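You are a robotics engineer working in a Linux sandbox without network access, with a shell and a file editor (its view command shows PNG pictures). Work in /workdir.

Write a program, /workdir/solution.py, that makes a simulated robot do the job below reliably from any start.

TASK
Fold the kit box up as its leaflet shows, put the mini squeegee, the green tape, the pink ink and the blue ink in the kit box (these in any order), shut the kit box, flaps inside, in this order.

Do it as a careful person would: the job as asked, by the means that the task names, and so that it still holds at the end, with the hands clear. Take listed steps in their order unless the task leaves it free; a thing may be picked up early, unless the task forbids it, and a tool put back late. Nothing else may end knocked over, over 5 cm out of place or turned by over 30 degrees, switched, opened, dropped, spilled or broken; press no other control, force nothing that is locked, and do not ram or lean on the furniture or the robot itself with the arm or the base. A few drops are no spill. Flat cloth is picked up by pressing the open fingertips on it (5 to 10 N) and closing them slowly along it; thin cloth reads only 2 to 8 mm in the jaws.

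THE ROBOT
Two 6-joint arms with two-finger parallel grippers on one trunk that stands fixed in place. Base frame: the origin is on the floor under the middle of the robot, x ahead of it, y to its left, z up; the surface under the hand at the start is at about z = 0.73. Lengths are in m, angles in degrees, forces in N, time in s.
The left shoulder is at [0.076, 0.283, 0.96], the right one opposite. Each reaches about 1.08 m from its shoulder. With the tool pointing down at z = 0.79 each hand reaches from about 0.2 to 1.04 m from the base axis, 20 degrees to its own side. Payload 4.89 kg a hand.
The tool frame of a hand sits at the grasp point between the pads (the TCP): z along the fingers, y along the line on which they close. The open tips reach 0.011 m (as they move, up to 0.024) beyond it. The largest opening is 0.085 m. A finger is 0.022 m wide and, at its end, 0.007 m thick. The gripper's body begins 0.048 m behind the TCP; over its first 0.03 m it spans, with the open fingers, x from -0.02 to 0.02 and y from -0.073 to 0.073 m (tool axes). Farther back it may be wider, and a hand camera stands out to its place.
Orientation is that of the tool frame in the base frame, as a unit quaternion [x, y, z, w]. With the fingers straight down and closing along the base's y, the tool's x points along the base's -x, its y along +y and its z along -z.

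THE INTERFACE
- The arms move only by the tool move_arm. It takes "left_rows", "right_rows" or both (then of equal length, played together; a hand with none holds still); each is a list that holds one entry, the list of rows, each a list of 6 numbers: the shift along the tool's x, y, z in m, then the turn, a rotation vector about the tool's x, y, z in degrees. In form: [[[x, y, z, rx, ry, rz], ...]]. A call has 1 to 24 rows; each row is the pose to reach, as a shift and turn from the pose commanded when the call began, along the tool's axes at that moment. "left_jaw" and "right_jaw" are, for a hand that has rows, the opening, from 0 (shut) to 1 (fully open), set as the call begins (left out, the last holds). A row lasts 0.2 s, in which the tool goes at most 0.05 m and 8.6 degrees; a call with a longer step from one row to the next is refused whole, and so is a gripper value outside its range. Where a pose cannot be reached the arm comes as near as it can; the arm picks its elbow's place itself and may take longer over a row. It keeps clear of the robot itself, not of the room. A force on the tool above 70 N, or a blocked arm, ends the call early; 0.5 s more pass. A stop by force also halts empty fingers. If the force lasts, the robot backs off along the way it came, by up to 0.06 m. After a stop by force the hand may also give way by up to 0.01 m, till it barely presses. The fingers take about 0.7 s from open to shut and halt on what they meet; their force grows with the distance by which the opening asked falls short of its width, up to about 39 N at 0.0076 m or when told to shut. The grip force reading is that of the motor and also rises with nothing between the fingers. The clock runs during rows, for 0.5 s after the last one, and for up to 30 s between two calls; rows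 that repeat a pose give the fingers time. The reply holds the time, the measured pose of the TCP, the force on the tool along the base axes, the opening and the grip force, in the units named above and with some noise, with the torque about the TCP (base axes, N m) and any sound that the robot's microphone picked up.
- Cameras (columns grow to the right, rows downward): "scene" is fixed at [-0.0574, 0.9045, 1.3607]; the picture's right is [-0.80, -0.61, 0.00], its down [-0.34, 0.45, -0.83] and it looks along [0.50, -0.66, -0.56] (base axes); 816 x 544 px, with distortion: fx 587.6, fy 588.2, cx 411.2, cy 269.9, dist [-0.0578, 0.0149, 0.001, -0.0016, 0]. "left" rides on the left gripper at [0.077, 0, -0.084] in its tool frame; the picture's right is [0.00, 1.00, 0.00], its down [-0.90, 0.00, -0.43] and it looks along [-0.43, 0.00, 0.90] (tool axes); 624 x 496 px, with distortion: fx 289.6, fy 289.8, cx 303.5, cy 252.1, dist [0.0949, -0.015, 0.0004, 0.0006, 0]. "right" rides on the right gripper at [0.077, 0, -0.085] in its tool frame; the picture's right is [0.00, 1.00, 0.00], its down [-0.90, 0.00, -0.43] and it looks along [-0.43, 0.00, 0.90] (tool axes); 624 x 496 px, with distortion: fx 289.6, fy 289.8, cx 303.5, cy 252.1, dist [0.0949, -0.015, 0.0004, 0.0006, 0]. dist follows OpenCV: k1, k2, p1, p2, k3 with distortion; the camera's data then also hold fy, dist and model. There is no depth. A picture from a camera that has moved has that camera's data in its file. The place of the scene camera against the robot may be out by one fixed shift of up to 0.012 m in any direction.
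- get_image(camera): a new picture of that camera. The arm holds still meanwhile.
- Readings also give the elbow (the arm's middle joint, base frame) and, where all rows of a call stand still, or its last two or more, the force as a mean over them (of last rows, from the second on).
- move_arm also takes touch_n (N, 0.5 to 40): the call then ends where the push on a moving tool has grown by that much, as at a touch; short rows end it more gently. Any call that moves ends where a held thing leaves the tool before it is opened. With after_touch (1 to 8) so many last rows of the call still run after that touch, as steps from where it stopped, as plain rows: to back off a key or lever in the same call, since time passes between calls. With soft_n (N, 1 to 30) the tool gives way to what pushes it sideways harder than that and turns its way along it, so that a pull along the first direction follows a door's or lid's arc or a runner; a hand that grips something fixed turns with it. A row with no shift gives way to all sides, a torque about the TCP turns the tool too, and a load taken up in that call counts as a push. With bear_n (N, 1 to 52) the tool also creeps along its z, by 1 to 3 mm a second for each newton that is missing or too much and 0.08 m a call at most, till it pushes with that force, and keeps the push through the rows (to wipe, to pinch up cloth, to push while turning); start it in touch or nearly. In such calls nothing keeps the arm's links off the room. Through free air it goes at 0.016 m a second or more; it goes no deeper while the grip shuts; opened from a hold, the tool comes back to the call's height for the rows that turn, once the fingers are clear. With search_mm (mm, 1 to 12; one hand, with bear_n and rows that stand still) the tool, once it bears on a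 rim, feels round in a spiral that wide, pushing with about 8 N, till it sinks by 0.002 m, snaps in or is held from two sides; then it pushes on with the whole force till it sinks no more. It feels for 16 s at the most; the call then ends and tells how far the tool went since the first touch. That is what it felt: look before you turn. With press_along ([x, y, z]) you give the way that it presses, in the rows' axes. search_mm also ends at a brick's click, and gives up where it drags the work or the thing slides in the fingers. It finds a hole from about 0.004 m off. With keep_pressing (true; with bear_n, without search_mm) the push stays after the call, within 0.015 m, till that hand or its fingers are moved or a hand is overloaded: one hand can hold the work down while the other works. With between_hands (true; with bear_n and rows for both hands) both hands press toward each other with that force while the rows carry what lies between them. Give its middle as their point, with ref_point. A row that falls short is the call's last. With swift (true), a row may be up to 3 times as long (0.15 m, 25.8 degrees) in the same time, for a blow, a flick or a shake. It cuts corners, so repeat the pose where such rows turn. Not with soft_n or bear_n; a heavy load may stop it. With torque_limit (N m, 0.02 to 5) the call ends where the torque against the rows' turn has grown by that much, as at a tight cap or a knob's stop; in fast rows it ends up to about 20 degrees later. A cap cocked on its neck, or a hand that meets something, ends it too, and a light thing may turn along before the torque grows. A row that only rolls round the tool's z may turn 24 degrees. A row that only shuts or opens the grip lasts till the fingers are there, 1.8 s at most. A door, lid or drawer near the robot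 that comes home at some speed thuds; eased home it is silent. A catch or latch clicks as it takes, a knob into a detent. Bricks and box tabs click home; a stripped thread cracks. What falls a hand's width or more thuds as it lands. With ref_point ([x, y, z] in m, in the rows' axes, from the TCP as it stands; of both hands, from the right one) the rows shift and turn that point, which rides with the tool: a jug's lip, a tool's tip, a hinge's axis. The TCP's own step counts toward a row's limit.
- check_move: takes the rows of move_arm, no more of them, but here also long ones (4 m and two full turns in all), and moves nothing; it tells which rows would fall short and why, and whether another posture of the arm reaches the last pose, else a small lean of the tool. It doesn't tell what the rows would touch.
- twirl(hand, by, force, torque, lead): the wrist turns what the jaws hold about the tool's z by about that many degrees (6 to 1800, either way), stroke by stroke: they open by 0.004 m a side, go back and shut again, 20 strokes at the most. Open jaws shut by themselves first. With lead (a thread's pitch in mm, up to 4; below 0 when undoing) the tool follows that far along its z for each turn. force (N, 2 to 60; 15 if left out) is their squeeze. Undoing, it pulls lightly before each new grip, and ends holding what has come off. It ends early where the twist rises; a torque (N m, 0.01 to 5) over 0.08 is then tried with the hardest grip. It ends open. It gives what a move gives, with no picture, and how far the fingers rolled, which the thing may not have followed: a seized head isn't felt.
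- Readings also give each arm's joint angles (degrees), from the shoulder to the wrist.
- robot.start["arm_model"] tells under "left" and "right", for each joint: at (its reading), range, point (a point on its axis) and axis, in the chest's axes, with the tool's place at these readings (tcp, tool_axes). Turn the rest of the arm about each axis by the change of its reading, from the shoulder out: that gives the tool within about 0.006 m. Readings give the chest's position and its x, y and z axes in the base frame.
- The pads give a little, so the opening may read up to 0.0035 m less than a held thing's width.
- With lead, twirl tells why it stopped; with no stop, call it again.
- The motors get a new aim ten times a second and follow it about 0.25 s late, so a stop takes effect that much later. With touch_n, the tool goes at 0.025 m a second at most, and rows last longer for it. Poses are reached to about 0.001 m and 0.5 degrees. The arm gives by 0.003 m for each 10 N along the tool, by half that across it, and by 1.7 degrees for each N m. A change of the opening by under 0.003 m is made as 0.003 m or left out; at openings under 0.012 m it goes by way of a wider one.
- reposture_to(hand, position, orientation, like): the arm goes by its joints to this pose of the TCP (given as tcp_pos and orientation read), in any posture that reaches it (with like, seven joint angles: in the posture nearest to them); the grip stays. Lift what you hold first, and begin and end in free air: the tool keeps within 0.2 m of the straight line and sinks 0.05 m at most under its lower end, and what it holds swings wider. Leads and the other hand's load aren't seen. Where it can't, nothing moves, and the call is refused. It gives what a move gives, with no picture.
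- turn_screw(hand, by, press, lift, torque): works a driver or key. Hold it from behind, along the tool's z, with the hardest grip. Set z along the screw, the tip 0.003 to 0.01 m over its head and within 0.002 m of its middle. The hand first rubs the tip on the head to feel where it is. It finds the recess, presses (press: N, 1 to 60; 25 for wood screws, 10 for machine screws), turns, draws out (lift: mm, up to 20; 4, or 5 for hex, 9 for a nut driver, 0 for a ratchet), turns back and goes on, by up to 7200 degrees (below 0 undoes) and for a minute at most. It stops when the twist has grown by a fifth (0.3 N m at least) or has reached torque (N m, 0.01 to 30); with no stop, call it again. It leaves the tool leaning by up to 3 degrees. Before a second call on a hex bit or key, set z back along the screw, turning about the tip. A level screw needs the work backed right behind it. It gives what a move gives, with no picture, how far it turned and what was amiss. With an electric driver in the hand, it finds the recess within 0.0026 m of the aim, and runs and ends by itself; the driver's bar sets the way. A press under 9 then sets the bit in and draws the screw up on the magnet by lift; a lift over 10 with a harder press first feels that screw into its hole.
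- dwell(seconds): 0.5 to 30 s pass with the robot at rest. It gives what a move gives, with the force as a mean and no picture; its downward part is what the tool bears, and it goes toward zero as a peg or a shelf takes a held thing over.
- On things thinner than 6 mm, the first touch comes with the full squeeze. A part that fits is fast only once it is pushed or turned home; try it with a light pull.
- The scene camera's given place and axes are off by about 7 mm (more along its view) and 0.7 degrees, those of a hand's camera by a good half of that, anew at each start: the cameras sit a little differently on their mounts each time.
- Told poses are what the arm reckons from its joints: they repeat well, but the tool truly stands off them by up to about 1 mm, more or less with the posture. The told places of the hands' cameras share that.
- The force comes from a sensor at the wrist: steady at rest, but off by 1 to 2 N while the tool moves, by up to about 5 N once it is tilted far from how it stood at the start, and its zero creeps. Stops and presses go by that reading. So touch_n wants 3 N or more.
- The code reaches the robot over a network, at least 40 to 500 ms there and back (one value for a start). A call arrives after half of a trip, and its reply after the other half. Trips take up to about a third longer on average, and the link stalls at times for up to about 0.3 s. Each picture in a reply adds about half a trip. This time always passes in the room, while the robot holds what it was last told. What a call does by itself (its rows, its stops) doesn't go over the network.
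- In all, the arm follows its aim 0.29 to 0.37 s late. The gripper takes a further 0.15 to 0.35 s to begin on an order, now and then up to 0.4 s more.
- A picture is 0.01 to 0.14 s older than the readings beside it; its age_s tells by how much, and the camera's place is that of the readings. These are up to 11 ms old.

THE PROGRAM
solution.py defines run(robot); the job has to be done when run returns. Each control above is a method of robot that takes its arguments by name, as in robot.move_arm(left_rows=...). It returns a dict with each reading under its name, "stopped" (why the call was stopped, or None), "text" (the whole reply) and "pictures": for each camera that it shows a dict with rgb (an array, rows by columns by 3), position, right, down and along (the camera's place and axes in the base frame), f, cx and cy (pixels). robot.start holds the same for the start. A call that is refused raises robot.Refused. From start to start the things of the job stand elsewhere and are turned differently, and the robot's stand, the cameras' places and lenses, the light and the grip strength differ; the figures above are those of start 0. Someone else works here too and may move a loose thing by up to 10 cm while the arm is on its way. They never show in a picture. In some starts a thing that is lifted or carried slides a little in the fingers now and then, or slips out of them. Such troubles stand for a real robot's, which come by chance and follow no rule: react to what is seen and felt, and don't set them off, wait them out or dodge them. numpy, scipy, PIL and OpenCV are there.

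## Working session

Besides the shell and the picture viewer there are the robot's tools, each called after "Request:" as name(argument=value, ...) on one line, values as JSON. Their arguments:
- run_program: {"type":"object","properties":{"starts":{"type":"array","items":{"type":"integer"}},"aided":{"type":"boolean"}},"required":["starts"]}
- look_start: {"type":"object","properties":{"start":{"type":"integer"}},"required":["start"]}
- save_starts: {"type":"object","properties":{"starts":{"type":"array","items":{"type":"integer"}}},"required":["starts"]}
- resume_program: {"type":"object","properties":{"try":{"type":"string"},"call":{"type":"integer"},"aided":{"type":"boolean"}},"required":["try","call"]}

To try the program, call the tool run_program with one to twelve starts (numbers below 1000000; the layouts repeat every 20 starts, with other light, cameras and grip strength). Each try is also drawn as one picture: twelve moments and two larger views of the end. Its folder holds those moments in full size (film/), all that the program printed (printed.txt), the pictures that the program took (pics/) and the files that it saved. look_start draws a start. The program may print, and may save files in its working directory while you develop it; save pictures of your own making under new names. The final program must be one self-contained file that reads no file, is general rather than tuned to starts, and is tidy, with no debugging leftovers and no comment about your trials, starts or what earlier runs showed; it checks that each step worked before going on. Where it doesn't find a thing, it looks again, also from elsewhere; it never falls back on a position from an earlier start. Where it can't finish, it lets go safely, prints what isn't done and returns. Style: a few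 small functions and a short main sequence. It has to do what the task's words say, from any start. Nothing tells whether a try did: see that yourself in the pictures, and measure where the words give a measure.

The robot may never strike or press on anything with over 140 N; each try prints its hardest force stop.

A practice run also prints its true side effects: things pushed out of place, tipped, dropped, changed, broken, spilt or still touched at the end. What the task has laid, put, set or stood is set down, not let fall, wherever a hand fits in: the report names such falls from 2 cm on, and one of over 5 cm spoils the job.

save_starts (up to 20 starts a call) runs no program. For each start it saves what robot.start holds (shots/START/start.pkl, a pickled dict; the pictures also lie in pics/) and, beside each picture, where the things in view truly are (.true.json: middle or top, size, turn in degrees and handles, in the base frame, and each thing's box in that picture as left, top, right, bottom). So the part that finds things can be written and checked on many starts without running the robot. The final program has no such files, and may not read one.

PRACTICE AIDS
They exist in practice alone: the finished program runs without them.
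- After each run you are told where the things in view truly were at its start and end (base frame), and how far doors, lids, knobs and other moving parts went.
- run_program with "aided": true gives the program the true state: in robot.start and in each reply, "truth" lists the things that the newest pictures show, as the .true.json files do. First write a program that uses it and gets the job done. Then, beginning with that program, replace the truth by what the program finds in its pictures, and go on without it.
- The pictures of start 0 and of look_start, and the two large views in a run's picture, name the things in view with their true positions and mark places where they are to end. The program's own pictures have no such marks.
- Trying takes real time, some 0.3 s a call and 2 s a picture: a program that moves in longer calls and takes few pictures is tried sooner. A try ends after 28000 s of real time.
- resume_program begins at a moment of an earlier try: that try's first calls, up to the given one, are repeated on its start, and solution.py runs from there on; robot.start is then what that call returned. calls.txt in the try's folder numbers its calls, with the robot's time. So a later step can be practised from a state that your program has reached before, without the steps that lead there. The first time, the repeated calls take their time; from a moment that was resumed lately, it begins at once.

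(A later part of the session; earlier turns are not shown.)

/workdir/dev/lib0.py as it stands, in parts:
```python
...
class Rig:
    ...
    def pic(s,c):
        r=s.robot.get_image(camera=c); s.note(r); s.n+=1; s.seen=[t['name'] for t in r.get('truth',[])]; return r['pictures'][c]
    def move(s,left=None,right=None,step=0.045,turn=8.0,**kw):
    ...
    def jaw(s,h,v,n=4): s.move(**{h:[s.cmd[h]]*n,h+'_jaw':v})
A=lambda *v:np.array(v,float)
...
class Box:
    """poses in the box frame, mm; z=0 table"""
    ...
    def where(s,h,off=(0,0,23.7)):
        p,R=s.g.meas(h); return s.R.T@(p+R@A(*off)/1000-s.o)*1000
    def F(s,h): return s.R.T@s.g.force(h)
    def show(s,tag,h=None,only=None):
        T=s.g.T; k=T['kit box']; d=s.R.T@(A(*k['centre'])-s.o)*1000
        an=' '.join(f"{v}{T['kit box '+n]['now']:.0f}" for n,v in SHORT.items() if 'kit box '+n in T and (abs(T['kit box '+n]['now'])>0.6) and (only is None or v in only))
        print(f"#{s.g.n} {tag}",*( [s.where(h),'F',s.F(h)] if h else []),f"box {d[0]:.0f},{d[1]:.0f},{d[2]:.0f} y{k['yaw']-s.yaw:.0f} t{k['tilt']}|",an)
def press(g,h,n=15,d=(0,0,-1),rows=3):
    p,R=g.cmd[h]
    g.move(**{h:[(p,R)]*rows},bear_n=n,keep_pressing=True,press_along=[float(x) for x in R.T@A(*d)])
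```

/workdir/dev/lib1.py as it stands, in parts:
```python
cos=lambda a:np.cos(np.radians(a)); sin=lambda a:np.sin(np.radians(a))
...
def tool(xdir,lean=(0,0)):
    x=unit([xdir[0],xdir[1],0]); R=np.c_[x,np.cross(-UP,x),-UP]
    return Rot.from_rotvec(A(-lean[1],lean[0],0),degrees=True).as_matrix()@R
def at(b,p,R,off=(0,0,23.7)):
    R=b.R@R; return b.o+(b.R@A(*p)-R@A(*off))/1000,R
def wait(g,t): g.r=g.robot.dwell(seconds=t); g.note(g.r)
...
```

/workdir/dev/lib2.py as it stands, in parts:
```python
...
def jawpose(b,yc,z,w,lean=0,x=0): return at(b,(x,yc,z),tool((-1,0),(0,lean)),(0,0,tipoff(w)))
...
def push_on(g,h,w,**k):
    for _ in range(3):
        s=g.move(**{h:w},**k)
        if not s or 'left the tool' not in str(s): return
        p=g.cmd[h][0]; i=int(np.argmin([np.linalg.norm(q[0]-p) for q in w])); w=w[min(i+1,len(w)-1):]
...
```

Request:
resume_program(try="032_start16", call=146, aided=true)

```text
start 16: the program ran to its end; ended at 364 s after 22 calls; force stops 0; side effects: kit front is still touched; kit inner is still touched; picture: runs/034_start16/film.png
truly, at the start (base frame, m): kit box middle [0.456, 0.087, 0.731], turned -9.0 degrees; mini squeegee middle [0.379, -0.143, 0.739], turned -94.0 degrees; kit box inside top [0.456, 0.089, 0.733], turned -9.0 degrees; green tape middle [0.354, -0.265, 0.739], turned 9.0 degrees; pink ink middle [0.556, -0.155, 0.744], turned -63.0 degrees; blue ink middle [0.307, -0.163, 0.744], turned -99.0 degrees; box leaflet middle [0.789, 0.174, 0.863], turned -80.0 degrees; kit box right back ear middle [0.584, 0.183, 0.731], turned to 0.0 degrees (shut 90.0, open 0.0); letter i block middle [0.555, -0.35, 0.742], turned -110.0 degrees; kit box right lid wing middle [0.593, 0.297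, 0.731], turned to 0.0 degrees (shut 90.0, open 0.0); kit box right side middle [0.565, 0.069, 0.731], turned to 0.0 degrees (shut 90.0, open 0.0); letter p block middle [0.445, -0.355, 0.742], turned -78.0 degrees; kit box back wall middle [0.475, 0.202, 0.731], turned to -0.0 degrees (shut 90.0, open 0.0); kit box lid middle [0.493, 0.311, 0.731], turned to 0.0 degrees (shut 90.0, open 0.0); kit box right front ear middle [0.546, -0.046, 0.731], turned to -0.0 degrees (shut 90.0, open 0.0); type leaflet middle [0.764, -0.61, 0.863], turned -90.0 degrees
truly, at the end (base frame, m): kit box middle [0.465, 0.088, 0.732], turned -9.0 degrees; mini squeegee middle [0.379, -0.143, 0.739], turned -94.0 degrees; kit box inside top [0.466, 0.09, 0.733], turned -9.0 degrees; blue ink middle [0.307, -0.163, 0.744], turned -99.0 degrees; kit box wall top middle [0.452, 0.001, 0.78], turned to 87.2 degrees (shut 90.0, open 0.0); kit box inner wall middle [0.452, 0.004, 0.756], turned to 93.4 degrees (shut 90.0, open 0.0); kit box front wall middle [0.451, -0.002, 0.756], turned to 89.6 degrees (shut 90.0, open 0.0); kit box left front ear middle [0.395, 0.01, 0.756], turned to 89.6 degrees (shut 90.0, open 0.0); kit box lid flap middle [0.505, 0.337, 0.879], turned to 101.4 degrees (shut 90.0, open 0.0); kit box right side middle [0.551, 0.075, 0.756], turned to 89.2 degrees (shut 90.0, open 0.0); kit box left side middle [0.38, 0.102, 0.756], turned to 89.2 degrees (shut 90.0, open 0.0); kit box lid middle [0.497, 0.284, 0.814], turned to -0.3 degrees (shut 90.0, open 0.0); kit box left lid wing middle [0.415, 0.288, 0.83], turned to 92.1 degrees (shut 90.0, open 0.0); kit box right back ear middle [0.538, 0.165, 0.756], turned to 91.9 degrees (shut 90.0, open 0.0); kit box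 left back ear middle [0.42, 0.184, 0.756], turned to 90.8 degrees (shut 90.0, open 0.0); kit box back wall middle [0.483, 0.198, 0.746], turned to 37.8 degrees (shut 90.0, open 0.0)
truly, parts that move: kit box right back ear turns from 90 (shut) to 0 (open) degrees: 0 at the start, 0 to 92 on the way, 91.9 at the end; kit box right lid wing turns from 90 (shut) to 0 (open) degrees: 0 at the start, 0 to 93.6 on the way, 89.8 at the end; kit box right side turns from 90 (shut) to 0 (open) degrees: 0 at the start, 0 to 89.3 on the way, 89.2 at the end; kit box back wall turns from 90 (shut) to 0 (open) degrees: -0 at the start, -0 to 89.9 on the way, 37.8 at the end; kit box lid turns from 90 (shut) to 0 (open) degrees: 0 at the start, -1.5 to 10.7 on the way, -0.3 at the end; kit box right front ear turns from 90 (shut) to 0 (open) degrees: -0 at the start, -0 to -0 on the way, -0 at the end; kit box wall top turns from 90 (shut) to 0 (open) degrees: 88 at the start, 87.2 to 88 on the way, 87.2 at the end; kit box inner wall turns from 90 (shut) to 0 (open) degrees: 92.6 at the start, 92.6 to 93.4 on the way, 93.4 at the end
#5 grip [ 81.8 241.4  14.5] F [ 0.8 -0.6  0.1] box 0,0,2 y0 t0| LBE91 RBE92 LW92 RW90 FL102
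#6 c [ 81.8 238.2  40.5] F [-0.1 -1.7 -1.6] box -0,1,4 y0 t1| LBE91 RBE92 BW6 LID3 LW92 RW90 FL102
#7 c [ 82.  224.4  77.8] F [ 0.   1.6 -1.9] box -0,1,5 y0 t2| LBE91 RBE92 BW16 LID8 LW92 RW90 FL102
#8 c [ 82.2 200.8 109. ] F [-0.2  2.9 -2.1] box 0,0,4 y0 t2| LBE91 RBE92 BW32 LID6 LW92 RW90 FL102
#9 c [ 82.3 169.3 134.4] F [ 0.8  2.9 -1.3] box 0,0,4 y0 t1| LBE91 RBE92 BW49 LID5 LW92 RW90 FL102
#12 rel [ 81.6 214.2 163.2] F [ 0.  -0.1 -0.2] box -1,-0,2 y0 t0| LBE91 RBE92 BW16 LID-1 LW92 RW90 FL101
#14 p [ -0.2 284.4 103.1] F [-0.1  0.5 -0.3] box -1,-0,2 y0 t0| LBE91 RBE92 BW16 LID4 LW92 RW90 FL101
#15 p [ -0.3 212.7 167.9] F [-0.1  1.1 -0.4] box 0,0,2 y0 t0| LBE91 RBE92 BW16 LID10 LW92 RW90 FL101
#16 p [ -0.2  78.6 196.5] F [ 0.2  0.4 -0.2] box -1,-0,2 y0 t0| LBE91 RBE92 BW89 LID11 LW92 RW90 FL101
#18 off [ -0.4 330.6 120.2] F [ 0.2 -0.8  0.2] box -1,-0,2 y0 t0| LBE91 RBE92 BW90 LW92 RW90 FL101
#20 end box -1,-0,2 y0 t0| LS89 RS89 LFE90 LBE91 RBE92 FW90 WT87 IW93 BW90 LW92 RW90 FL101
```

```bash
cd /workdir; ls; ls runs | tail -5; cat dev/lib0.py dev/lib1.py dev/lib2.py
```

```text
dev
pics
runs
shots
solution.py
start0
030_start16
031_start16
032_start16
033_start16
034_start16
import numpy as np, cv2, pickle
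from scipy.spatial.transform import Rotation as Rot
np.set_printoptions(precision=1,suppress=True,linewidth=200)
DOWN=np.diag([-1.,1,-1])
def rot(ax,a): return Rot.from_euler(ax,a,degrees=True).as_matrix()
class Rig:
    def __init__(s,robot):
        s.robot=robot; s.r=robot.start; s.cmd={h:s.meas(h) for h in('left','right')}; s.T={}; s.n=0
        s.note(robot.start)
    def note(s,r):
        for t in r.get('truth',[]): s.T[t['name']]=t
    def meas(s,h): return np.array(s.r[h+'_tcp_pos']),Rot.from_quat(s.r[h+'_orientation']).as_matrix()
    def force(s,h): return np.array(s.r[h+'_wrist_force'])
    def pic(s,c):
        r=s.robot.get_image(camera=c); s.note(r); s.n+=1; s.seen=[t['name'] for t in r.get('truth',[])]; return r['pictures'][c]
    def move(s,left=None,right=None,step=0.045,turn=8.0,**kw):
        W={h:[s.cmd[h]]+list(w) for h,w in(('left',left),('right',right)) if w is not None}
        D={h:[] for h in W}
        for i in range(len(next(iter(W.values())))-1):
            seg={h:(w[i+1][0]-w[i][0],Rot.from_matrix(w[i][1].T@w[i+1][1]).as_rotvec()) for h,w in W.items()}
            n=max(int(np.ceil(max(np.linalg.norm(d)/step,np.degrees(np.linalg.norm(v))/turn,1e-6))) for d,v in seg.values())
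            for h,(d,v) in seg.items():
                D[h]+=[(W[h][i][0]+d*k/n,W[h][i][1]@Rot.from_rotvec(v*k/n).as_matrix()) for k in range(1,n+1)]
        N=len(next(iter(D.values())))
        for a in range(0,N,24):
            args=dict(kw)
            for h in D:
                p0,R0=s.cmd[h]
                args[h+'_rows']=[[[float(x) for x in np.r_[R0.T@(p-p0),Rot.from_matrix(R0.T@R).as_rotvec(degrees=True)]] for p,R in D[h][a:a+24]]]
            s.r=s.robot.move_arm(**args); s.n+=1; s.note(s.r)
            extra=[l for l in s.r['text'].split('\n') if not l.startswith(('time_s','left_','right_','chest','left joints','right joints'))]
            extra=[l[:150] for l in extra if 'changed by as much as was asked' not in l]
            if extra: print('   !',s.n,extra)
            for h in D:
                p0,R0=s.cmd[h]; p1,R1=s.cmd[h]=D[h][a:a+24][-1]; m=s.meas(h)
                if s.r['stopped'] and 'touch_n' in kw:
                    u=unit(p1-p0); s.cmd[h]=(p0+u*(u@(m[0]-p0)),R1)
                elif 'bear_n' in kw:
                    u=R0@np.array(kw.get('press_along',[0,0,1.])); s.cmd[h]=(p1+u*(u@(m[0]-p1)),R1)
                elif s.r['stopped'] or 'soft_n' in kw: s.cmd[h]=m
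            if s.r['stopped']: return s.r['stopped']
    def jaw(s,h,v,n=4): s.move(**{h:[s.cmd[h]]*n,h+'_jaw':v})
A=lambda *v:np.array(v,float)
def unit(v): v=np.array(v,float); return v/np.linalg.norm(v)
SHORT={'left side':'LS','right side':'RS','left front ear':'LFE','right front ear':'RFE','left back ear':'LBE','right back ear':'RBE','front wall':'FW','wall top':'WT','inner wall':'IW','back wall':'BW','lid':'LID','left lid wing':'LW','right lid wing':'RW','lid flap':'FL'}
class Box:
    """poses in the box frame, mm; z=0 table"""
    def __init__(s,g): s.g=g; s.update()
    def update(s):
        T=s.g.T; c=A(*T['kit box']['centre']); yaw=T['kit box']['yaw']
        s.o=A(c[0],c[1],0.73); s.R=rot('z',yaw); s.yaw=yaw
    def tip(s,x,y,z,spin=0,lean=(0,0),off=(0,0,23.7)):
        # lean: rotation of the hand's top toward box +x / +y (deg), spin about the tool axis first
        v=A(-lean[1],lean[0],0); R=s.R@Rot.from_rotvec(v,degrees=True).as_matrix()@rot('z',spin)@DOWN
        return s.o+s.R@A(x,y,z)/1000-R@A(*off)/1000,R
    def where(s,h,off=(0,0,23.7)):
        p,R=s.g.meas(h); return s.R.T@(p+R@A(*off)/1000-s.o)*1000
    def F(s,h): return s.R.T@s.g.force(h)
    def show(s,tag,h=None,only=None):
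        T=s.g.T; k=T['kit box']; d=s.R.T@(A(*k['centre'])-s.o)*1000
        an=' '.join(f"{v}{T['kit box '+n]['now']:.0f}" for n,v in SHORT.items() if 'kit box '+n in T and (abs(T['kit box '+n]['now'])>0.6) and (only is None or v in only))
        print(f"#{s.g.n} {tag}",*( [s.where(h),'F',s.F(h)] if h else []),f"box {d[0]:.0f},{d[1]:.0f},{d[2]:.0f} y{k['yaw']-s.yaw:.0f} t{k['tilt']}|",an)
def press(g,h,n=15,d=(0,0,-1),rows=3):
    p,R=g.cmd[h]
    g.move(**{h:[(p,R)]*rows},bear_n=n,keep_pressing=True,press_along=[float(x) for x in R.T@A(*d)])
cos=lambda a:np.cos(np.radians(a)); sin=lambda a:np.sin(np.radians(a))
UP=A(0,0,1)
def about(v,a): return Rot.from_rotvec(unit(v)*a,degrees=True).as_matrix()
def tool(xdir,lean=(0,0)):
    x=unit([xdir[0],xdir[1],0]); R=np.c_[x,np.cross(-UP,x),-UP]
    return Rot.from_rotvec(A(-lean[1],lean[0],0),degrees=True).as_matrix()@R
def at(b,p,R,off=(0,0,23.7)):
    R=b.R@R; return b.o+(b.R@A(*p)-R@A(*off))/1000,R
def wait(g,t): g.r=g.robot.dwell(seconds=t); g.note(g.r)
def hold(g,b,h,x,y,lean,n=40,z=3,xdir=(0,-1),high=120):
    R=tool(xdir,lean); off=(11*np.sign(-R[2,0]),0,22)
    g.move(**{h:[at(b,(x,y,high),R,off),at(b,(x,y,z+6),R,off)],h+'_jaw':0.5})
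    press(g,h,n)
def rise(g,h,z=0.88):
    p,R=g.cmd[h]; g.move(**{h:[(A(p[0],p[1],max(z,p[2])),R)]})
def fold_flat(g,b,h,o,u,L,R,top,push=9,dbg=True,r2=None,t=5):
    o=A(*o,0); u=A(*u,0); a=np.degrees(np.arcsin(abs(R[2,1])))
    off=(-11*np.sign(R[:,0]@u),0,23.7); drop=3*sin(a)+4*(1-cos(a))
    P=lambda r,z:at(b,o+u*r+UP*(z+drop),R,off)
    def mv(tag,w,**k):
        g.move(**{h:w},**k)
        if dbg: b.show(tag,h)
    g.move(**{h:[P(L+7,110),P(L+7,6),P(L+7,-0.3)],h+'_jaw':0})
    mv('edge',[P(L-push,-0.3)]*2,step=0.003)
    mv('lift1',[P(L*cos(k)-push,(L-3)*sin(k)) for k in range(4,33,4)])
    g.move(**{h:[P(L+5,20),P(L+5,2)]})
    mv('lift2',[P((L-5)*cos(k)-2,max(2,(L-2.5)*sin(k)-8)) for k in range(10,61,5)])
    r=r2 or L-12
    arc=[P(r*cos(k)+1.5*sin(k),1.5+r*sin(k)-1.5*cos(k)) for k in list(range(70,top,10))+[top]]
    mv('over',arc); wait(g,t)
    b.show('held',h)
    return P
def ear(g,b,h,sx,sy,R,top=150,s=72):
    ax=A(sx*cos(s),0,sin(s)); n=A(sx*sin(s),0,-cos(s)); e=A(0,sy,0); o=A(sx*86.5,sy*88.2,1.5)+ax*30
    def P(k,z=0,r=38,d=11.5):
        along=e*cos(k)-n*sin(k); out=n*cos(k)+e*sin(k); p=o+along*r+out*d; p[2]=30+z
        return at(b,p,R)
    g.move(**{h:[P(0,70,d=32),P(0,d=32)],h+'_jaw':0})
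    g.move(**{h:[P(k) for k in range(0,91,10)]}); b.show('e90',h)
    g.move(**{h:[P(k) for k in range(100,top+1,10)]}); wait(g,4); b.show('etop',h)
    g.move(**{h:[P(top-10),P(top-20),P(top-20,70)]}); b.show('eoff',h)
def lift_off(g,h,z=0.88):
    for _ in range(2):
        rise(g,h,z)
        if not g.r['stopped']: break
dF=lambda a:A(0,-cos(a),sin(a))
def iw_pose(b,a,c,r=15,x=0):
    p=A(x,-91.7,1.5)+48.1*dF(a)+6.8*dF((a+c)/2)+r*dF(c)
    return at(b,p,tool((-1,0),(0,c-90)))
def ang(g,n): return g.T['kit box '+n]['now']
def tipoff(w): return float(np.interp(w,[0,21,42,64,85],[23.7,24,22,18,11]))
def jawpose(b,yc,z,w,lean=0,x=0): return at(b,(x,yc,z),tool((-1,0),(0,lean)),(0,0,tipoff(w)))
def ear2(g,b,h,sx,sy,R,top=155,s=82,z0=12):
    ax=A(sx*cos(s),0,sin(s)); n=A(sx*sin(s),0,-cos(s)); e=A(0,sy,0); o=A(sx*86.5,sy*88.2,1.5)+ax*z0
    def P(k,z=0,r=38,d=11.5):
        along=e*cos(k)-n*sin(k); out=n*cos(k)+e*sin(k); p=o+along*r+out*d; p[2]=z0+z
        return at(b,p,R)
    g.move(**{h:[P(0,80,d=30),P(0,d=30)],h+'_jaw':0})
    g.move(**{h:[P(k) for k in list(range(0,top,15))+[top]]}); wait(g,4); b.show('etop',h)
    g.move(**{h:[P(top-10),P(top-20),P(top-20,80)]})
def front_pre(g,b,h='right'):
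    R=tool((0,-1)); L=50; off=(-11,0,23.7); only=('FW','WT','IW','LFE','RFE','LS','RS')
    P=lambda r,z:at(b,A(0,-143-r,z),R,off)
    g.move(right=[P(L+7,90),P(L+7,6),P(L+7,-0.3)])
    g.move(right=[P(L-6,-0.3)]*2,step=0.003)
    g.move(right=[P(L*cos(k)-6,(L-1)*sin(k)) for k in range(4,45,4)]); b.show('l1',h,only)
    g.move(right=[P(r,z) for r,z in ((20,38),(12,38),(5,36),(-5,33),(-15,29),(-25,23),(-32,19))],step=0.006); wait(g,4); b.show('held',h,only)
    g.move(right=[P(0,40),P(20,70)]); b.show('off',h,only)
    L=56.4; P=lambda r,z:at(b,A(0,-91.7-r,z),R,off)
    g.move(right=[P(L+12,60),P(L+7,6),P(L+7,-0.3)])
    g.move(right=[P(L-7,-0.3)]*2,step=0.003)
    g.move(right=[P(L*cos(k)-7,(L-3)*sin(k)) for k in range(4,45,4)]+[P(20,35),P(10,35),P(0,35)]); wait(g,4); b.show('held',h,only)
    g.move(right=[P(40,33),P(60,110)]); b.show('off',h,only)
    g.move(right=[jawpose(b,-160,120,85)],right_jaw=1)
def straddle(b,y,z,w,lam):
    return at(b,(0,y+w/2*cos(lam),z+w/2*sin(lam)),tool((-1,0),(0,-lam)),(0,0,tipoff(w)))
def push_on(g,h,w,**k):
    for _ in range(3):
        s=g.move(**{h:w},**k)
        if not s or 'left the tool' not in str(s): return
        p=g.cmd[h][0]; i=int(np.argmin([np.linalg.norm(q[0]-p) for q in w])); w=w[min(i+1,len(w)-1):]
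def tab(g):
    a,t,i=[ang(g,n) for n in('front wall','wall top','inner wall')]
    p=A(0,-91.7,1.5)+48.1*dF(a)+6.8*dF(a+t)+49.4*dF(a+t+i)
    return f"FW{a} WT{t} IW{i} tab {p[1]:.1f},{p[2]:.1f}"
dB=lambda a:A(0,cos(a),sin(a))
def raise_back(g,b,h='left'):
    only=('BW','LID','LW','RW','FL','LBE','RBE')
    H=A(0,91.7,1.5)
    def G(a,dr=0,up=0): 
        return at(b,H+A(82,0,0)+(150+dr)*dB(a)+12*dB(a+90)+up*dB(a+65),tool((0,1),(0,25-a)))
    g.move(left=[G(0,0,80)],left_jaw=0.5); g.move(left=[G(0)]); g.jaw(h,0); b.show('grip',h,only)
    for a in (10,25,40,55):
        push_on(g,h,[G(a-8,2),G(a-4,2),G(a,2)]); b.show('c',h,only)
    wait(g,3); g.move(left=[G(45,1),G(35,0),G(28,0)]); g.jaw(h,0.5); g.move(left=[G(28,0,80)]); b.show('rel',h,only)
    off=(-11,0,23.7)
    Q=lambda y,z,lean=0:at(b,A(0,y,z),tool((0,1),(0,lean)),off)
    g.move(left=[Q(300,240),Q(345,220),Q(345,40)],left_jaw=0)
    for ks in ((15,20,25,30,35),(40,50,60),(70,80,90,96)):
        g.move(left=[Q(91.7+222*cos(k),222*sin(k)-25) for k in ks]); b.show('p',h,only)
    wait(g,4); g.pic('scene')
    g.move(left=[Q(91.7+222*cos(k),222*sin(k)-25) for k in (80,70,60,50,40)]+[Q(320,120)]); b.show('off',h,only)
```

```bash
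cd /workdir; cat dev/util.py; echo ------; sed -n '/^def run/,$p' solution.py; cat runs/034_start16/printed.txt | tail -30; cat shots/16/pics/000_scene.true.json | head -c 5000
```

```text
import numpy as np, cv2, json
def load(path):
    c=json.load(open(path[:-4]+'.json')); c={k:(np.array(v) if isinstance(v,list) else v) for k,v in c.items()}
    c['rgb']=cv2.imread(path)[:,:,::-1].copy(); return c
def project(c,P):
    P=np.asarray(P,float); d=P-c['position']
    z=d@c['along']; x=d@c['right']/z; y=d@c['down']/z
    k1,k2,p1,p2,k3=c['dist']; r2=x*x+y*y; s=1+k1*r2+k2*r2*r2+k3*r2**3
    xd=x*s+2*p1*x*y+p2*(r2+2*x*x); yd=y*s+p1*(r2+2*y*y)+2*p2*x*y
    uv=np.stack([c['f']*xd+c['cx'],c['fy']*yd+c['cy']],-1)
    uv[(z<=0)|(r2>2.5)]=-1e4
    return uv
def ortho(c,o,yaw,xr,yr,z,res):
    # rows: box y (descending), cols: box x
    X,Y=np.meshgrid(np.arange(xr[0],xr[1],res),np.arange(yr[1],yr[0],-res))
    a=np.radians(yaw);P=np.stack([o[0]+X*np.cos(a)-Y*np.sin(a),o[1]+X*np.sin(a)+Y*np.cos(a),X*0+z],-1)
    uv=project(c,P).astype(np.float32)
    return cv2.remap(c['rgb'],uv[...,0],uv[...,1],cv2.INTER_CUBIC)
------
def run(robot):
    g=Rig(robot); g.pic('scene'); g.pic('left'); b=Box(g); h='left'
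    raise_back(g,b)
    g.pic('scene'); g.pic('left'); b.show('end')
#5 grip [ 81.8 241.4  14.5] F [ 0.8 -0.6  0.1] box 0,0,2 y0 t0| LBE91 RBE92 LW92 RW90 FL102
#6 c [ 81.8 238.2  40.5] F [-0.1 -1.7 -1.6] box -0,1,4 y0 t1| LBE91 RBE92 BW6 LID3 LW92 RW90 FL102
#7 c [ 82.  224.4  77.8] F [ 0.   1.6 -1.9] box -0,1,5 y0 t2| LBE91 RBE92 BW16 LID8 LW92 RW90 FL102
#8 c [ 82.2 200.8 109. ] F [-0.2  2.9 -2.1] box 0,0,4 y0 t2| LBE91 RBE92 BW32 LID6 LW92 RW90 FL102
#9 c [ 82.3 169.3 134.4] F [ 0.8  2.9 -1.3] box 0,0,4 y0 t1| LBE91 RBE92 BW49 LID5 LW92 RW90 FL102
#12 rel [ 81.6 214.2 163.2] F [ 0.  -0.1 -0.2] box -1,-0,2 y0 t0| LBE91 RBE92 BW16 LID-1 LW92 RW90 FL101
#14 p [ -0.2 284.4 103.1] F [-0.1  0.5 -0.3] box -1,-0,2 y0 t0| LBE91 RBE92 BW16 LID4 LW92 RW90 FL101
#15 p [ -0.3 212.7 167.9] F [-0.1  1.1 -0.4] box 0,0,2 y0 t0| LBE91 RBE92 BW16 LID10 LW92 RW90 FL101
#16 p [ -0.2  78.6 196.5] F [ 0.2  0.4 -0.2] box -1,-0,2 y0 t0| LBE91 RBE92 BW89 LID11 LW92 RW90 FL101
#18 off [ -0.4 330.6 120.2] F [ 0.2 -0.8  0.2] box -1,-0,2 y0 t0| LBE91 RBE92 BW90 LW92 RW90 FL101
#20 end box -1,-0,2 y0 t0| LS89 RS89 LFE90 LBE91 RBE92 FW90 WT87 IW93 BW90 LW92 RW90 FL101
{"time_s": 0.0, "things": [{"name": "kit box", "centre": [0.456, 0.087, 0.731], "size": [0.173, 0.183, 0.003], "yaw": -9.0, "tilt": 0, "foot_top_z": [0.73, 0.733], "box": [268, 206, 433, 328]}, {"name": "mini squeegee", "centre": [0.379, -0.143, 0.739], "size": [0.08, 0.05, 0.018], "yaw": -94.0, "tilt": 0, "foot_top_z": [0.73, 0.748], "box": [435, 166, 482, 206]}, {"name": "kit box inside", "top": [0.456, 0.089, 0.733], "size": [0.146, 0.146], "yaw": -9.0}, {"name": "green tape", "centre": [0.354, -0.265, 0.739], "size": [0.052, 0.052, 0.019], "yaw": 9.0, "tilt": 0, "foot_top_z": [0.73, 0.749], "box": [484, 138, 514, 165]}, {"name": "pink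 ink", "centre": [0.556, -0.155, 0.744], "size": [0.05, 0.05, 0.028], "yaw": -63.0, "tilt": 0, "foot_top_z": [0.73, 0.758], "box": [357, 135, 385, 163]}, {"name": "blue ink", "centre": [0.307, -0.163, 0.744], "size": [0.05, 0.05, 0.028], "yaw": -99.0, "tilt": 0, "foot_top_z": [0.73, 0.758], "box": [488, 174, 519, 205]}, {"name": "box leaflet", "centre": [0.789, 0.174, 0.863], "size": [0.42, 0.193, 0.265], "yaw": -80.0, "tilt": 0, "foot_top_z": [0.73, 0.995], "box": [-10, 27, 257, 344]}, {"name": "kit box right back ear", "centre": [0.584, 0.183, 0.731], "handles": [[0.583, 0.204, 0.731]], "moves": "turns", "axis": [0.99, -0.16, 0.0], "pivot": [0.58, 0.156, 0.731], "now": 0.0, "shut_open": [90.0, 0.0], "box": [226, 257, 268, 293]}, {"name": "letter i block", "centre": [0.555, -0.35, 0.742], "size": [0.019, 0.05, 0.023], "yaw": -110.0, "tilt": 0, "foot_top_z": [0.73, 0.753], "box": [408, 86, 432, 109]}, {"name": "kit box right lid wing", "centre": [0.593, 0.297, 0.731], "handles": [[0.607, 0.306, 0.731]], "moves": "turns", "axis": [-0.16, -0.99, 0.0], "pivot": [0.574, 0.297, 0.731], "now": 0.0, "shut_open": [90.0, 0.0], "box": [148, 293, 244, 370]}, {"name": "kit box right side", "centre": [0.565, 0.069, 0.731], "moves": "turns", "axis": [-0.16, -0.99, 0.0], "pivot": [0.541, 0.073, 0.731], "now": 0.0, "shut_open": [90.0, 0.0], "box": [247, 195, 345, 271]}, {"name": "letter p block", "centre": [0.445, -0.355, 0.742], "size": [0.034, 0.05, 0.023], "yaw": -78.0, "tilt": 0, "foot_top_z": [0.73, 0.753], "box": [457, 99, 487, 123]}, {"name": "kit box back wall", "centre": [0.475, 0.202, 0.731], "moves": "turns", "axis": [0.99, -0.16, 0.0], "pivot": [0.471, 0.178, 0.731], "now": -0.0, "shut_open": [90.0, 0.0], "box": [245, 272, 358, 351]}, {"name": "kit box lid", "centre": [0.493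, 0.311, 0.731], "moves": "turns", "axis": [0.99, -0.16, 0.0], "pivot": [0.479, 0.225, 0.731], "now": 0.0, "shut_open": [90.0, 0.0], "box": [153, 293, 333, 442]}, {"name": "kit box right front ear", "centre": [0.546, -0.046, 0.731], "handles": [[0.538, -0.068, 0.731]], "moves": "turns", "axis": [-0.99, 0.16, 0.0], "pivot": [0.551, -0.018, 0.731], "now": -0.0, "shut_open": [90.0, 0.0], "box": [325, 179, 367, 206]}, {"name": "type leaflet", "centre": [0.764, -0.61, 0.863], "size": [0.42, 0.193, 0.265], "yaw": -90.0, "tilt": 0, "foot_top_z": [0.73, 0.995], "box": [304, 43, 412, 76]}]}
```

```bash
cd /workdir; ls runs/034_start16/pics runs/034_start16/film runs/002_start1/pics | head -60; tail -5 runs/034_start16/calls.txt
```

```text
runs/002_start1/pics:
000_left.json
000_left.png
000_right.json
000_right.png
000_scene.json
000_scene.png
002_left.json
002_left.png
004_left.json
004_left.png
007_left.json
007_left.png
009_left.json
009_left.png
011_left.json
011_left.png
014_left.json
014_left.png
016_left.json
016_left.png
019_left.json
019_left.png
021_left.json
021_left.png
024_left.json
024_left.png
026_left.json
026_left.png
028_left.json
028_left.png

runs/034_start16/film:
00_323s.png
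01_323s.png
02_326s.png
03_326s.png
04_344s.png
05_344s.png
06_361s.png
07_361s.png
08_364s.png
09_364s.png
10_364s.png
11_364s.png

runs/034_start16/pics:
190_scene.json
190_scene.png
191_left.json
191_left.png
209_scene.json
209_scene.png
211_scene.json
211_scene.png
212_left.json
212_left.png
164 360.4 s dwell
165 360.6 s get_image
166 363.3 s move_arm
167 363.6 s get_image
168 363.9 s get_image
```

View /workdir/runs/034_start16/film.png

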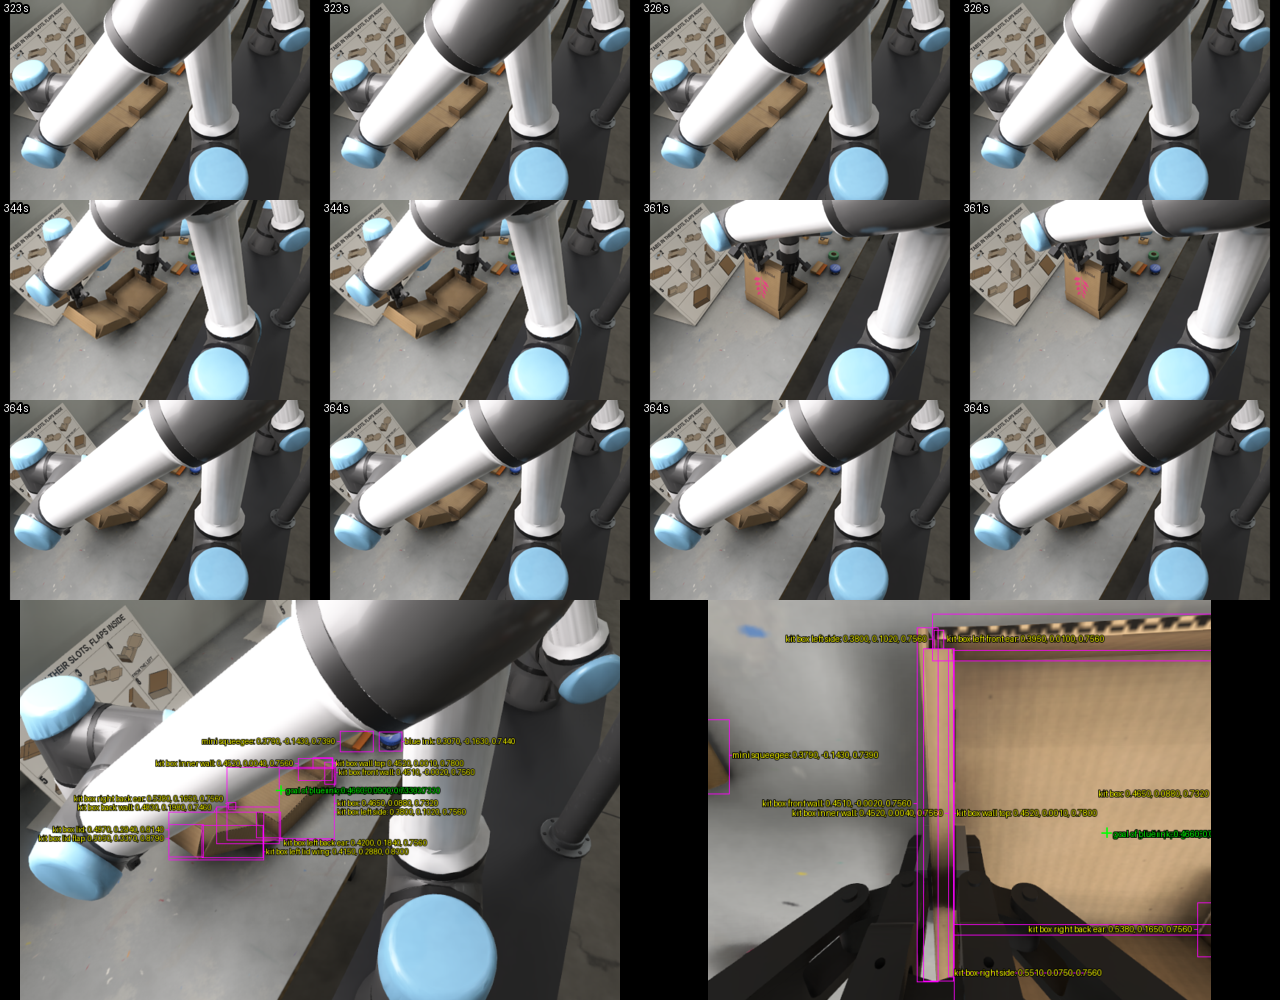

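View /workdir/runs/002_start1/pics/004_left.png

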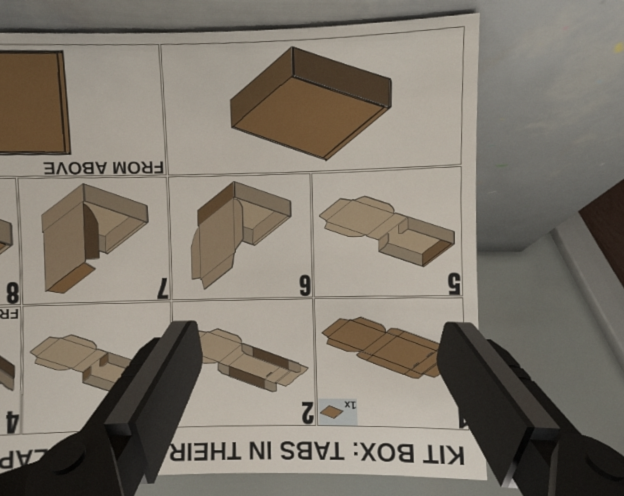

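```bash
cd /workdir; cat dev/lib0.py dev/lib1.py dev/lib2.py - > solution.py <<'EOF'
def run(robot):
    g=Rig(robot); g.pic('scene'); g.pic('left'); b=Box(g); h='left'
    only=('BW','LID','LW','RW','FL','LBE','RBE')
    off=(-11,0,23.7)
    Q=lambda y,z,lean=0:at(b,A(0,y,z),tool((0,1),(0,lean)),off)
    Lp=lambda k,r=149,d=1.5:Q(91.7+r*cos(k)+d*sin(k),49.4+r*sin(k)-d*cos(k),max(0,(k-120)/3))
    def sh(t):
        g.pic('left'); b.show(t,h,only)
    g.move(left=[Q(91.7+222*cos(k),222*sin(k)-25) for k in (30,40,50,60,70,80,90,96)]); sh('up')
    g.move(left=[Lp(k) for k in (105,112,120)]); sh('120')
    g.jaw('right',0.3); lift=jawpose(b,-88.3,70,21)
    push_on(g,'right',[lift,jawpose(b,-170,70,21)])
    g.pic('scene'); sh('free')
    g.move(right=[at(b,(0,-110,10),tool((-1,0),(0,-30))),at(b,(0,-101,10),tool((-1,0),(0,-30)))],right_jaw=0)
    for ks in ((125,130,135),(140,145,150),(155,160,165),(168,171,174),(177,180)):
        g.move(left=[Lp(k) for k in ks],step=0.015); g.pic('right'); sh(str(ks[-1]))
    g.move(left=[Lp(180,d=-2)]); wait(g,5); g.pic('right'); sh('pressed')
    g.move(left=[Lp(180,d=40)],step=0.01); wait(g,5); g.pic('right'); sh('off')
    g.move(left=[Lp(180,d=150)]); wait(g,10); g.pic('right');g.pic('scene'); sh('off')
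EOF
```

```text
(no output)
```

Request:
resume_program(try="034_start16", call=168, aided=true)

```text
start 16: the program ran to its end; ended at 418 s after 39 calls; force stops 1, the hardest at 85 N; side effects: kit lid is still touched; picture: runs/035_start16/film.png
truly, at the start (base frame, m): kit box middle [0.456, 0.087, 0.731], turned -9.0 degrees; mini squeegee middle [0.379, -0.143, 0.739], turned -94.0 degrees; kit box inside top [0.456, 0.089, 0.733], turned -9.0 degrees; green tape middle [0.354, -0.265, 0.739], turned 9.0 degrees; pink ink middle [0.556, -0.155, 0.744], turned -63.0 degrees; blue ink middle [0.307, -0.163, 0.744], turned -99.0 degrees; box leaflet middle [0.789, 0.174, 0.863], turned -80.0 degrees; kit box right back ear middle [0.584, 0.183, 0.731], turned to 0.0 degrees (shut 90.0, open 0.0); letter i block middle [0.555, -0.35, 0.742], turned -110.0 degrees; kit box right lid wing middle [0.593, 0.297, 0.731], turned to 0.0 degrees (shut 90.0, open 0.0); kit box right side middle [0.565, 0.069, 0.731], turned to 0.0 degrees (shut 90.0, open 0.0); letter p block middle [0.445, -0.355, 0.742], turned -78.0 degrees; kit box back wall middle [0.475, 0.202, 0.731], turned to -0.0 degrees (shut 90.0, open 0.0); kit box lid middle [0.493, 0.311, 0.731], turned to 0.0 degrees (shut 90.0, open 0.0); kit box right front ear middle [0.546, -0.046, 0.731], turned to -0.0 degrees (shut 90.0, open 0.0); type leaflet middle [0.764, -0.61, 0.863], turned -90.0 degrees
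truly, at the end (base frame, m): kit box middle [0.438, -0.079, 0.731], turned -11.0 degrees; mini squeegee middle [0.365, -0.201, 0.739], turned -101.0 degrees; kit box inside top [0.438, -0.077, 0.733], turned -11.0 degrees; green tape middle [0.354, -0.265, 0.739], turned 8.0 degrees; blue ink middle [0.307, -0.163, 0.744], turned -99.0 degrees; kit box lid flap middle [0.455, 0.011, 0.946], turned to 98.1 degrees (shut 90.0, open 0.0); kit box back wall middle [0.456, 0.02, 0.754], turned to 68.0 degrees (shut 90.0, open 0.0); kit box right back ear middle [0.513, -0.004, 0.756], turned to 91.8 degrees (shut 90.0, open 0.0); kit box left back ear middle [0.395, 0.019, 0.756], turned to 90.9 degrees (shut 90.0, open 0.0); kit box lid middle [0.458, 0.029, 0.863], turned to 21.7 degrees (shut 90.0, open 0.0); kit box right side middle [0.523, -0.095, 0.756], turned to 89.6 degrees (shut 90.0, open 0.0); kit box left side middle [0.353, -0.063, 0.756], turned to 89.6 degrees (shut 90.0, open 0.0); kit box left lid wing middle [0.375, 0.026, 0.866], turned to 92.0 degrees (shut 90.0, open 0.0); kit box right lid wing middle [0.535, -0.004, 0.866], turned to 89.8 degrees (shut 90.0, open 0.0); kit box inner wall middle [0.422, -0.162, 0.756], turned to 86.8 degrees (shut 90.0, open 0.0); kit box wall top middle [0.421, -0.166, 0.779], turned to 92.4 degrees (shut 90.0, open 0.0)
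truly, parts that move: kit box right back ear turns from 90 (shut) to 0 (open) degrees: 0 at the start, 0 to 92.2 on the way, 91.8 at the end; kit box right lid wing turns from 90 (shut) to 0 (open) degrees: 0 at the start, 0 to 93.6 on the way, 89.8 at the end; kit box right side turns from 90 (shut) to 0 (open) degrees: 0 at the start, 0 to 89.7 on the way, 89.6 at the end; kit box back wall turns from 90 (shut) to 0 (open) degrees: -0 at the start, -0 to 91.2 on the way, 68 at the end; kit box lid turns from 90 (shut) to 0 (open) degrees: 0 at the start, -1.5 to 39.1 on the way, 21.7 at the end; kit box right front ear turns from 90 (shut) to 0 (open) degrees: -0 at the start, -0 to -0 on the way, -0 at the end; kit box wall top turns from 90 (shut) to 0 (open) degrees: 88 at the start, 85.5 to 93.6 on the way, 92.4 at the end; kit box inner wall turns from 90 (shut) to 0 (open) degrees: 92.6 at the start, 86.7 to 93.7 on the way, 86.8 at the end
#4 up [  0.3  79.4 196. ] F [ 0.8  0.4 -0.2] box 0,0,2 y0 t0| LBE91 RBE92 BW90 LID9 LW92 RW90 FL101
#6 120 [  0.6  29.7 179.5] F [0.8 0.7 0.7] box 0,0,2 y0 t0| LBE91 RBE92 BW91 LID29 LW92 RW90 FL101
#10 free [  0.5  29.9 179.3] F [0.2 0.  0. ] box -0,-88,1 y0 t0| LBE91 RBE92 BW74 LID16 LW92 RW90 FL101
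#14 135 [  0.5  -1.4 155. ] F [0.4 0.4 0.6] box -0,-89,1 y0 t0| LBE91 RBE92 BW84 LID18 LW92 RW90 FL101
#17 150 [  0.4 -25.8 123.8] F [0.7 0.9 1.6] box -0,-89,2 y0 t0| LBE91 RBE92 BW91 LID27 LW92 RW90 FL101
#20 165 [  1.3 -35.4 104.2] F [-8.6 20.7 42.6] box 0,-90,1 y0 t0| LBE91 RBE92 BW91 LID39 LW92 RW90 FL97
   ! 21 ['stops so far: 1, the hardest at 85 N', 'stopped in row 3 (left hand): the force on the tool passed its limit at 85 N (the readings are from after the stop); the commanded pose is now the mea']
#23 174 [  3.5 -36.5 101.1] F [ 0.7 -0.2  0.1] box 1,-111,2 y0 t0| LBE91 RBE92 BW90 LID27 LW92 RW90 FL95
   ! 24 ['stops so far: 1, the hardest at 85 N']
#26 180 [ -0.3 -46.2  47.6] F [ 0.2 -0.3  0.4] box -1,-166,2 y-1 t0| LBE91 RBE92 BW71 LID20 LW92 RW90 FL95
   ! 27 ['stops so far: 1, the hardest at 85 N']
#29 pressed [ -0.2 -46.   45. ] F [ 0.2 -0.2 -0.1] box -1,-167,1 y-1 t0| LBE91 RBE92 BW70 LID21 LW92 RW90 FL95
   ! 30 ['stops so far: 1, the hardest at 85 N']
#32 off [ -0.1 -45.9  86.1] F [ 0.4 -0.3 -0.4] box -1,-167,1 y-1 t0| LBE91 RBE92 BW70 LID21 LW92 RW90 FL98
   ! 33 ['stops so far: 1, the hardest at 85 N']
#36 off [ -0.7 -46.1 196.3] F [ 0.4 -0.4 -0.2] box -1,-169,1 y-2 t0| LBE91 RBE92 BW68 LID22 LW92 RW90 FL98
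```

```bash
cd /workdir; cat dev/lib0.py dev/lib1.py dev/lib2.py - > solution.py <<'EOF'
def run(robot):
    g=Rig(robot); g.pic('scene'); g.pic('left'); g.pic('right'); b=Box(g); h='left'
    only=('BW','LID','LW','RW','FL','FW')
    off=(-11,0,23.7)
    Q=lambda y,z,lean=0:at(b,A(0,y,z),tool((0,1),(0,lean)),off)
    Lp=lambda k,r=140,d=1.5:Q(91.7+r*cos(k)+d*sin(k),49.4+r*sin(k)-d*cos(k),max(0,(k-120)/3))
    def sh(t):
        g.pic('left'); b.show(t,h,only)
    g.jaw('right',0.3); push_on(g,'right',[jawpose(b,-88.3,80,21)])
    R=tool((0,-1),(0,-15))
    g.move(right=[at(b,(0,-88.5,80),R,off)],right_jaw=0); g.move(right=[at(b,(0,-88.5,56),R,off)])
    press(g,'right',25); print(b.where('right',off),b.F('right'))
    g.move(left=[Q(91.7+222*cos(k),222*sin(k)-25) for k in (30,40,50,60,70,80,90,96)]); sh('up')
    for ks in ((105,112,120),(125,130,135),(140,145,150),(155,160,165),(168,171,174),(177,180)):
        g.move(left=[Lp(k) for k in ks],step=0.015); g.pic('right'); sh(str(ks[-1]))
    g.move(left=[Lp(180,d=-1)]); wait(g,5); g.pic('right'); sh('pressed'); print(b.where('right',off),b.F('right'))
    g.move(left=[Lp(180,d=40)],step=0.01); wait(g,5); g.pic('right'); sh('off')
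    g.move(left=[Lp(180,d=150)]); wait(g,10); g.pic('right');g.pic('scene'); sh('off')
EOF
```

```text
(no output)
```

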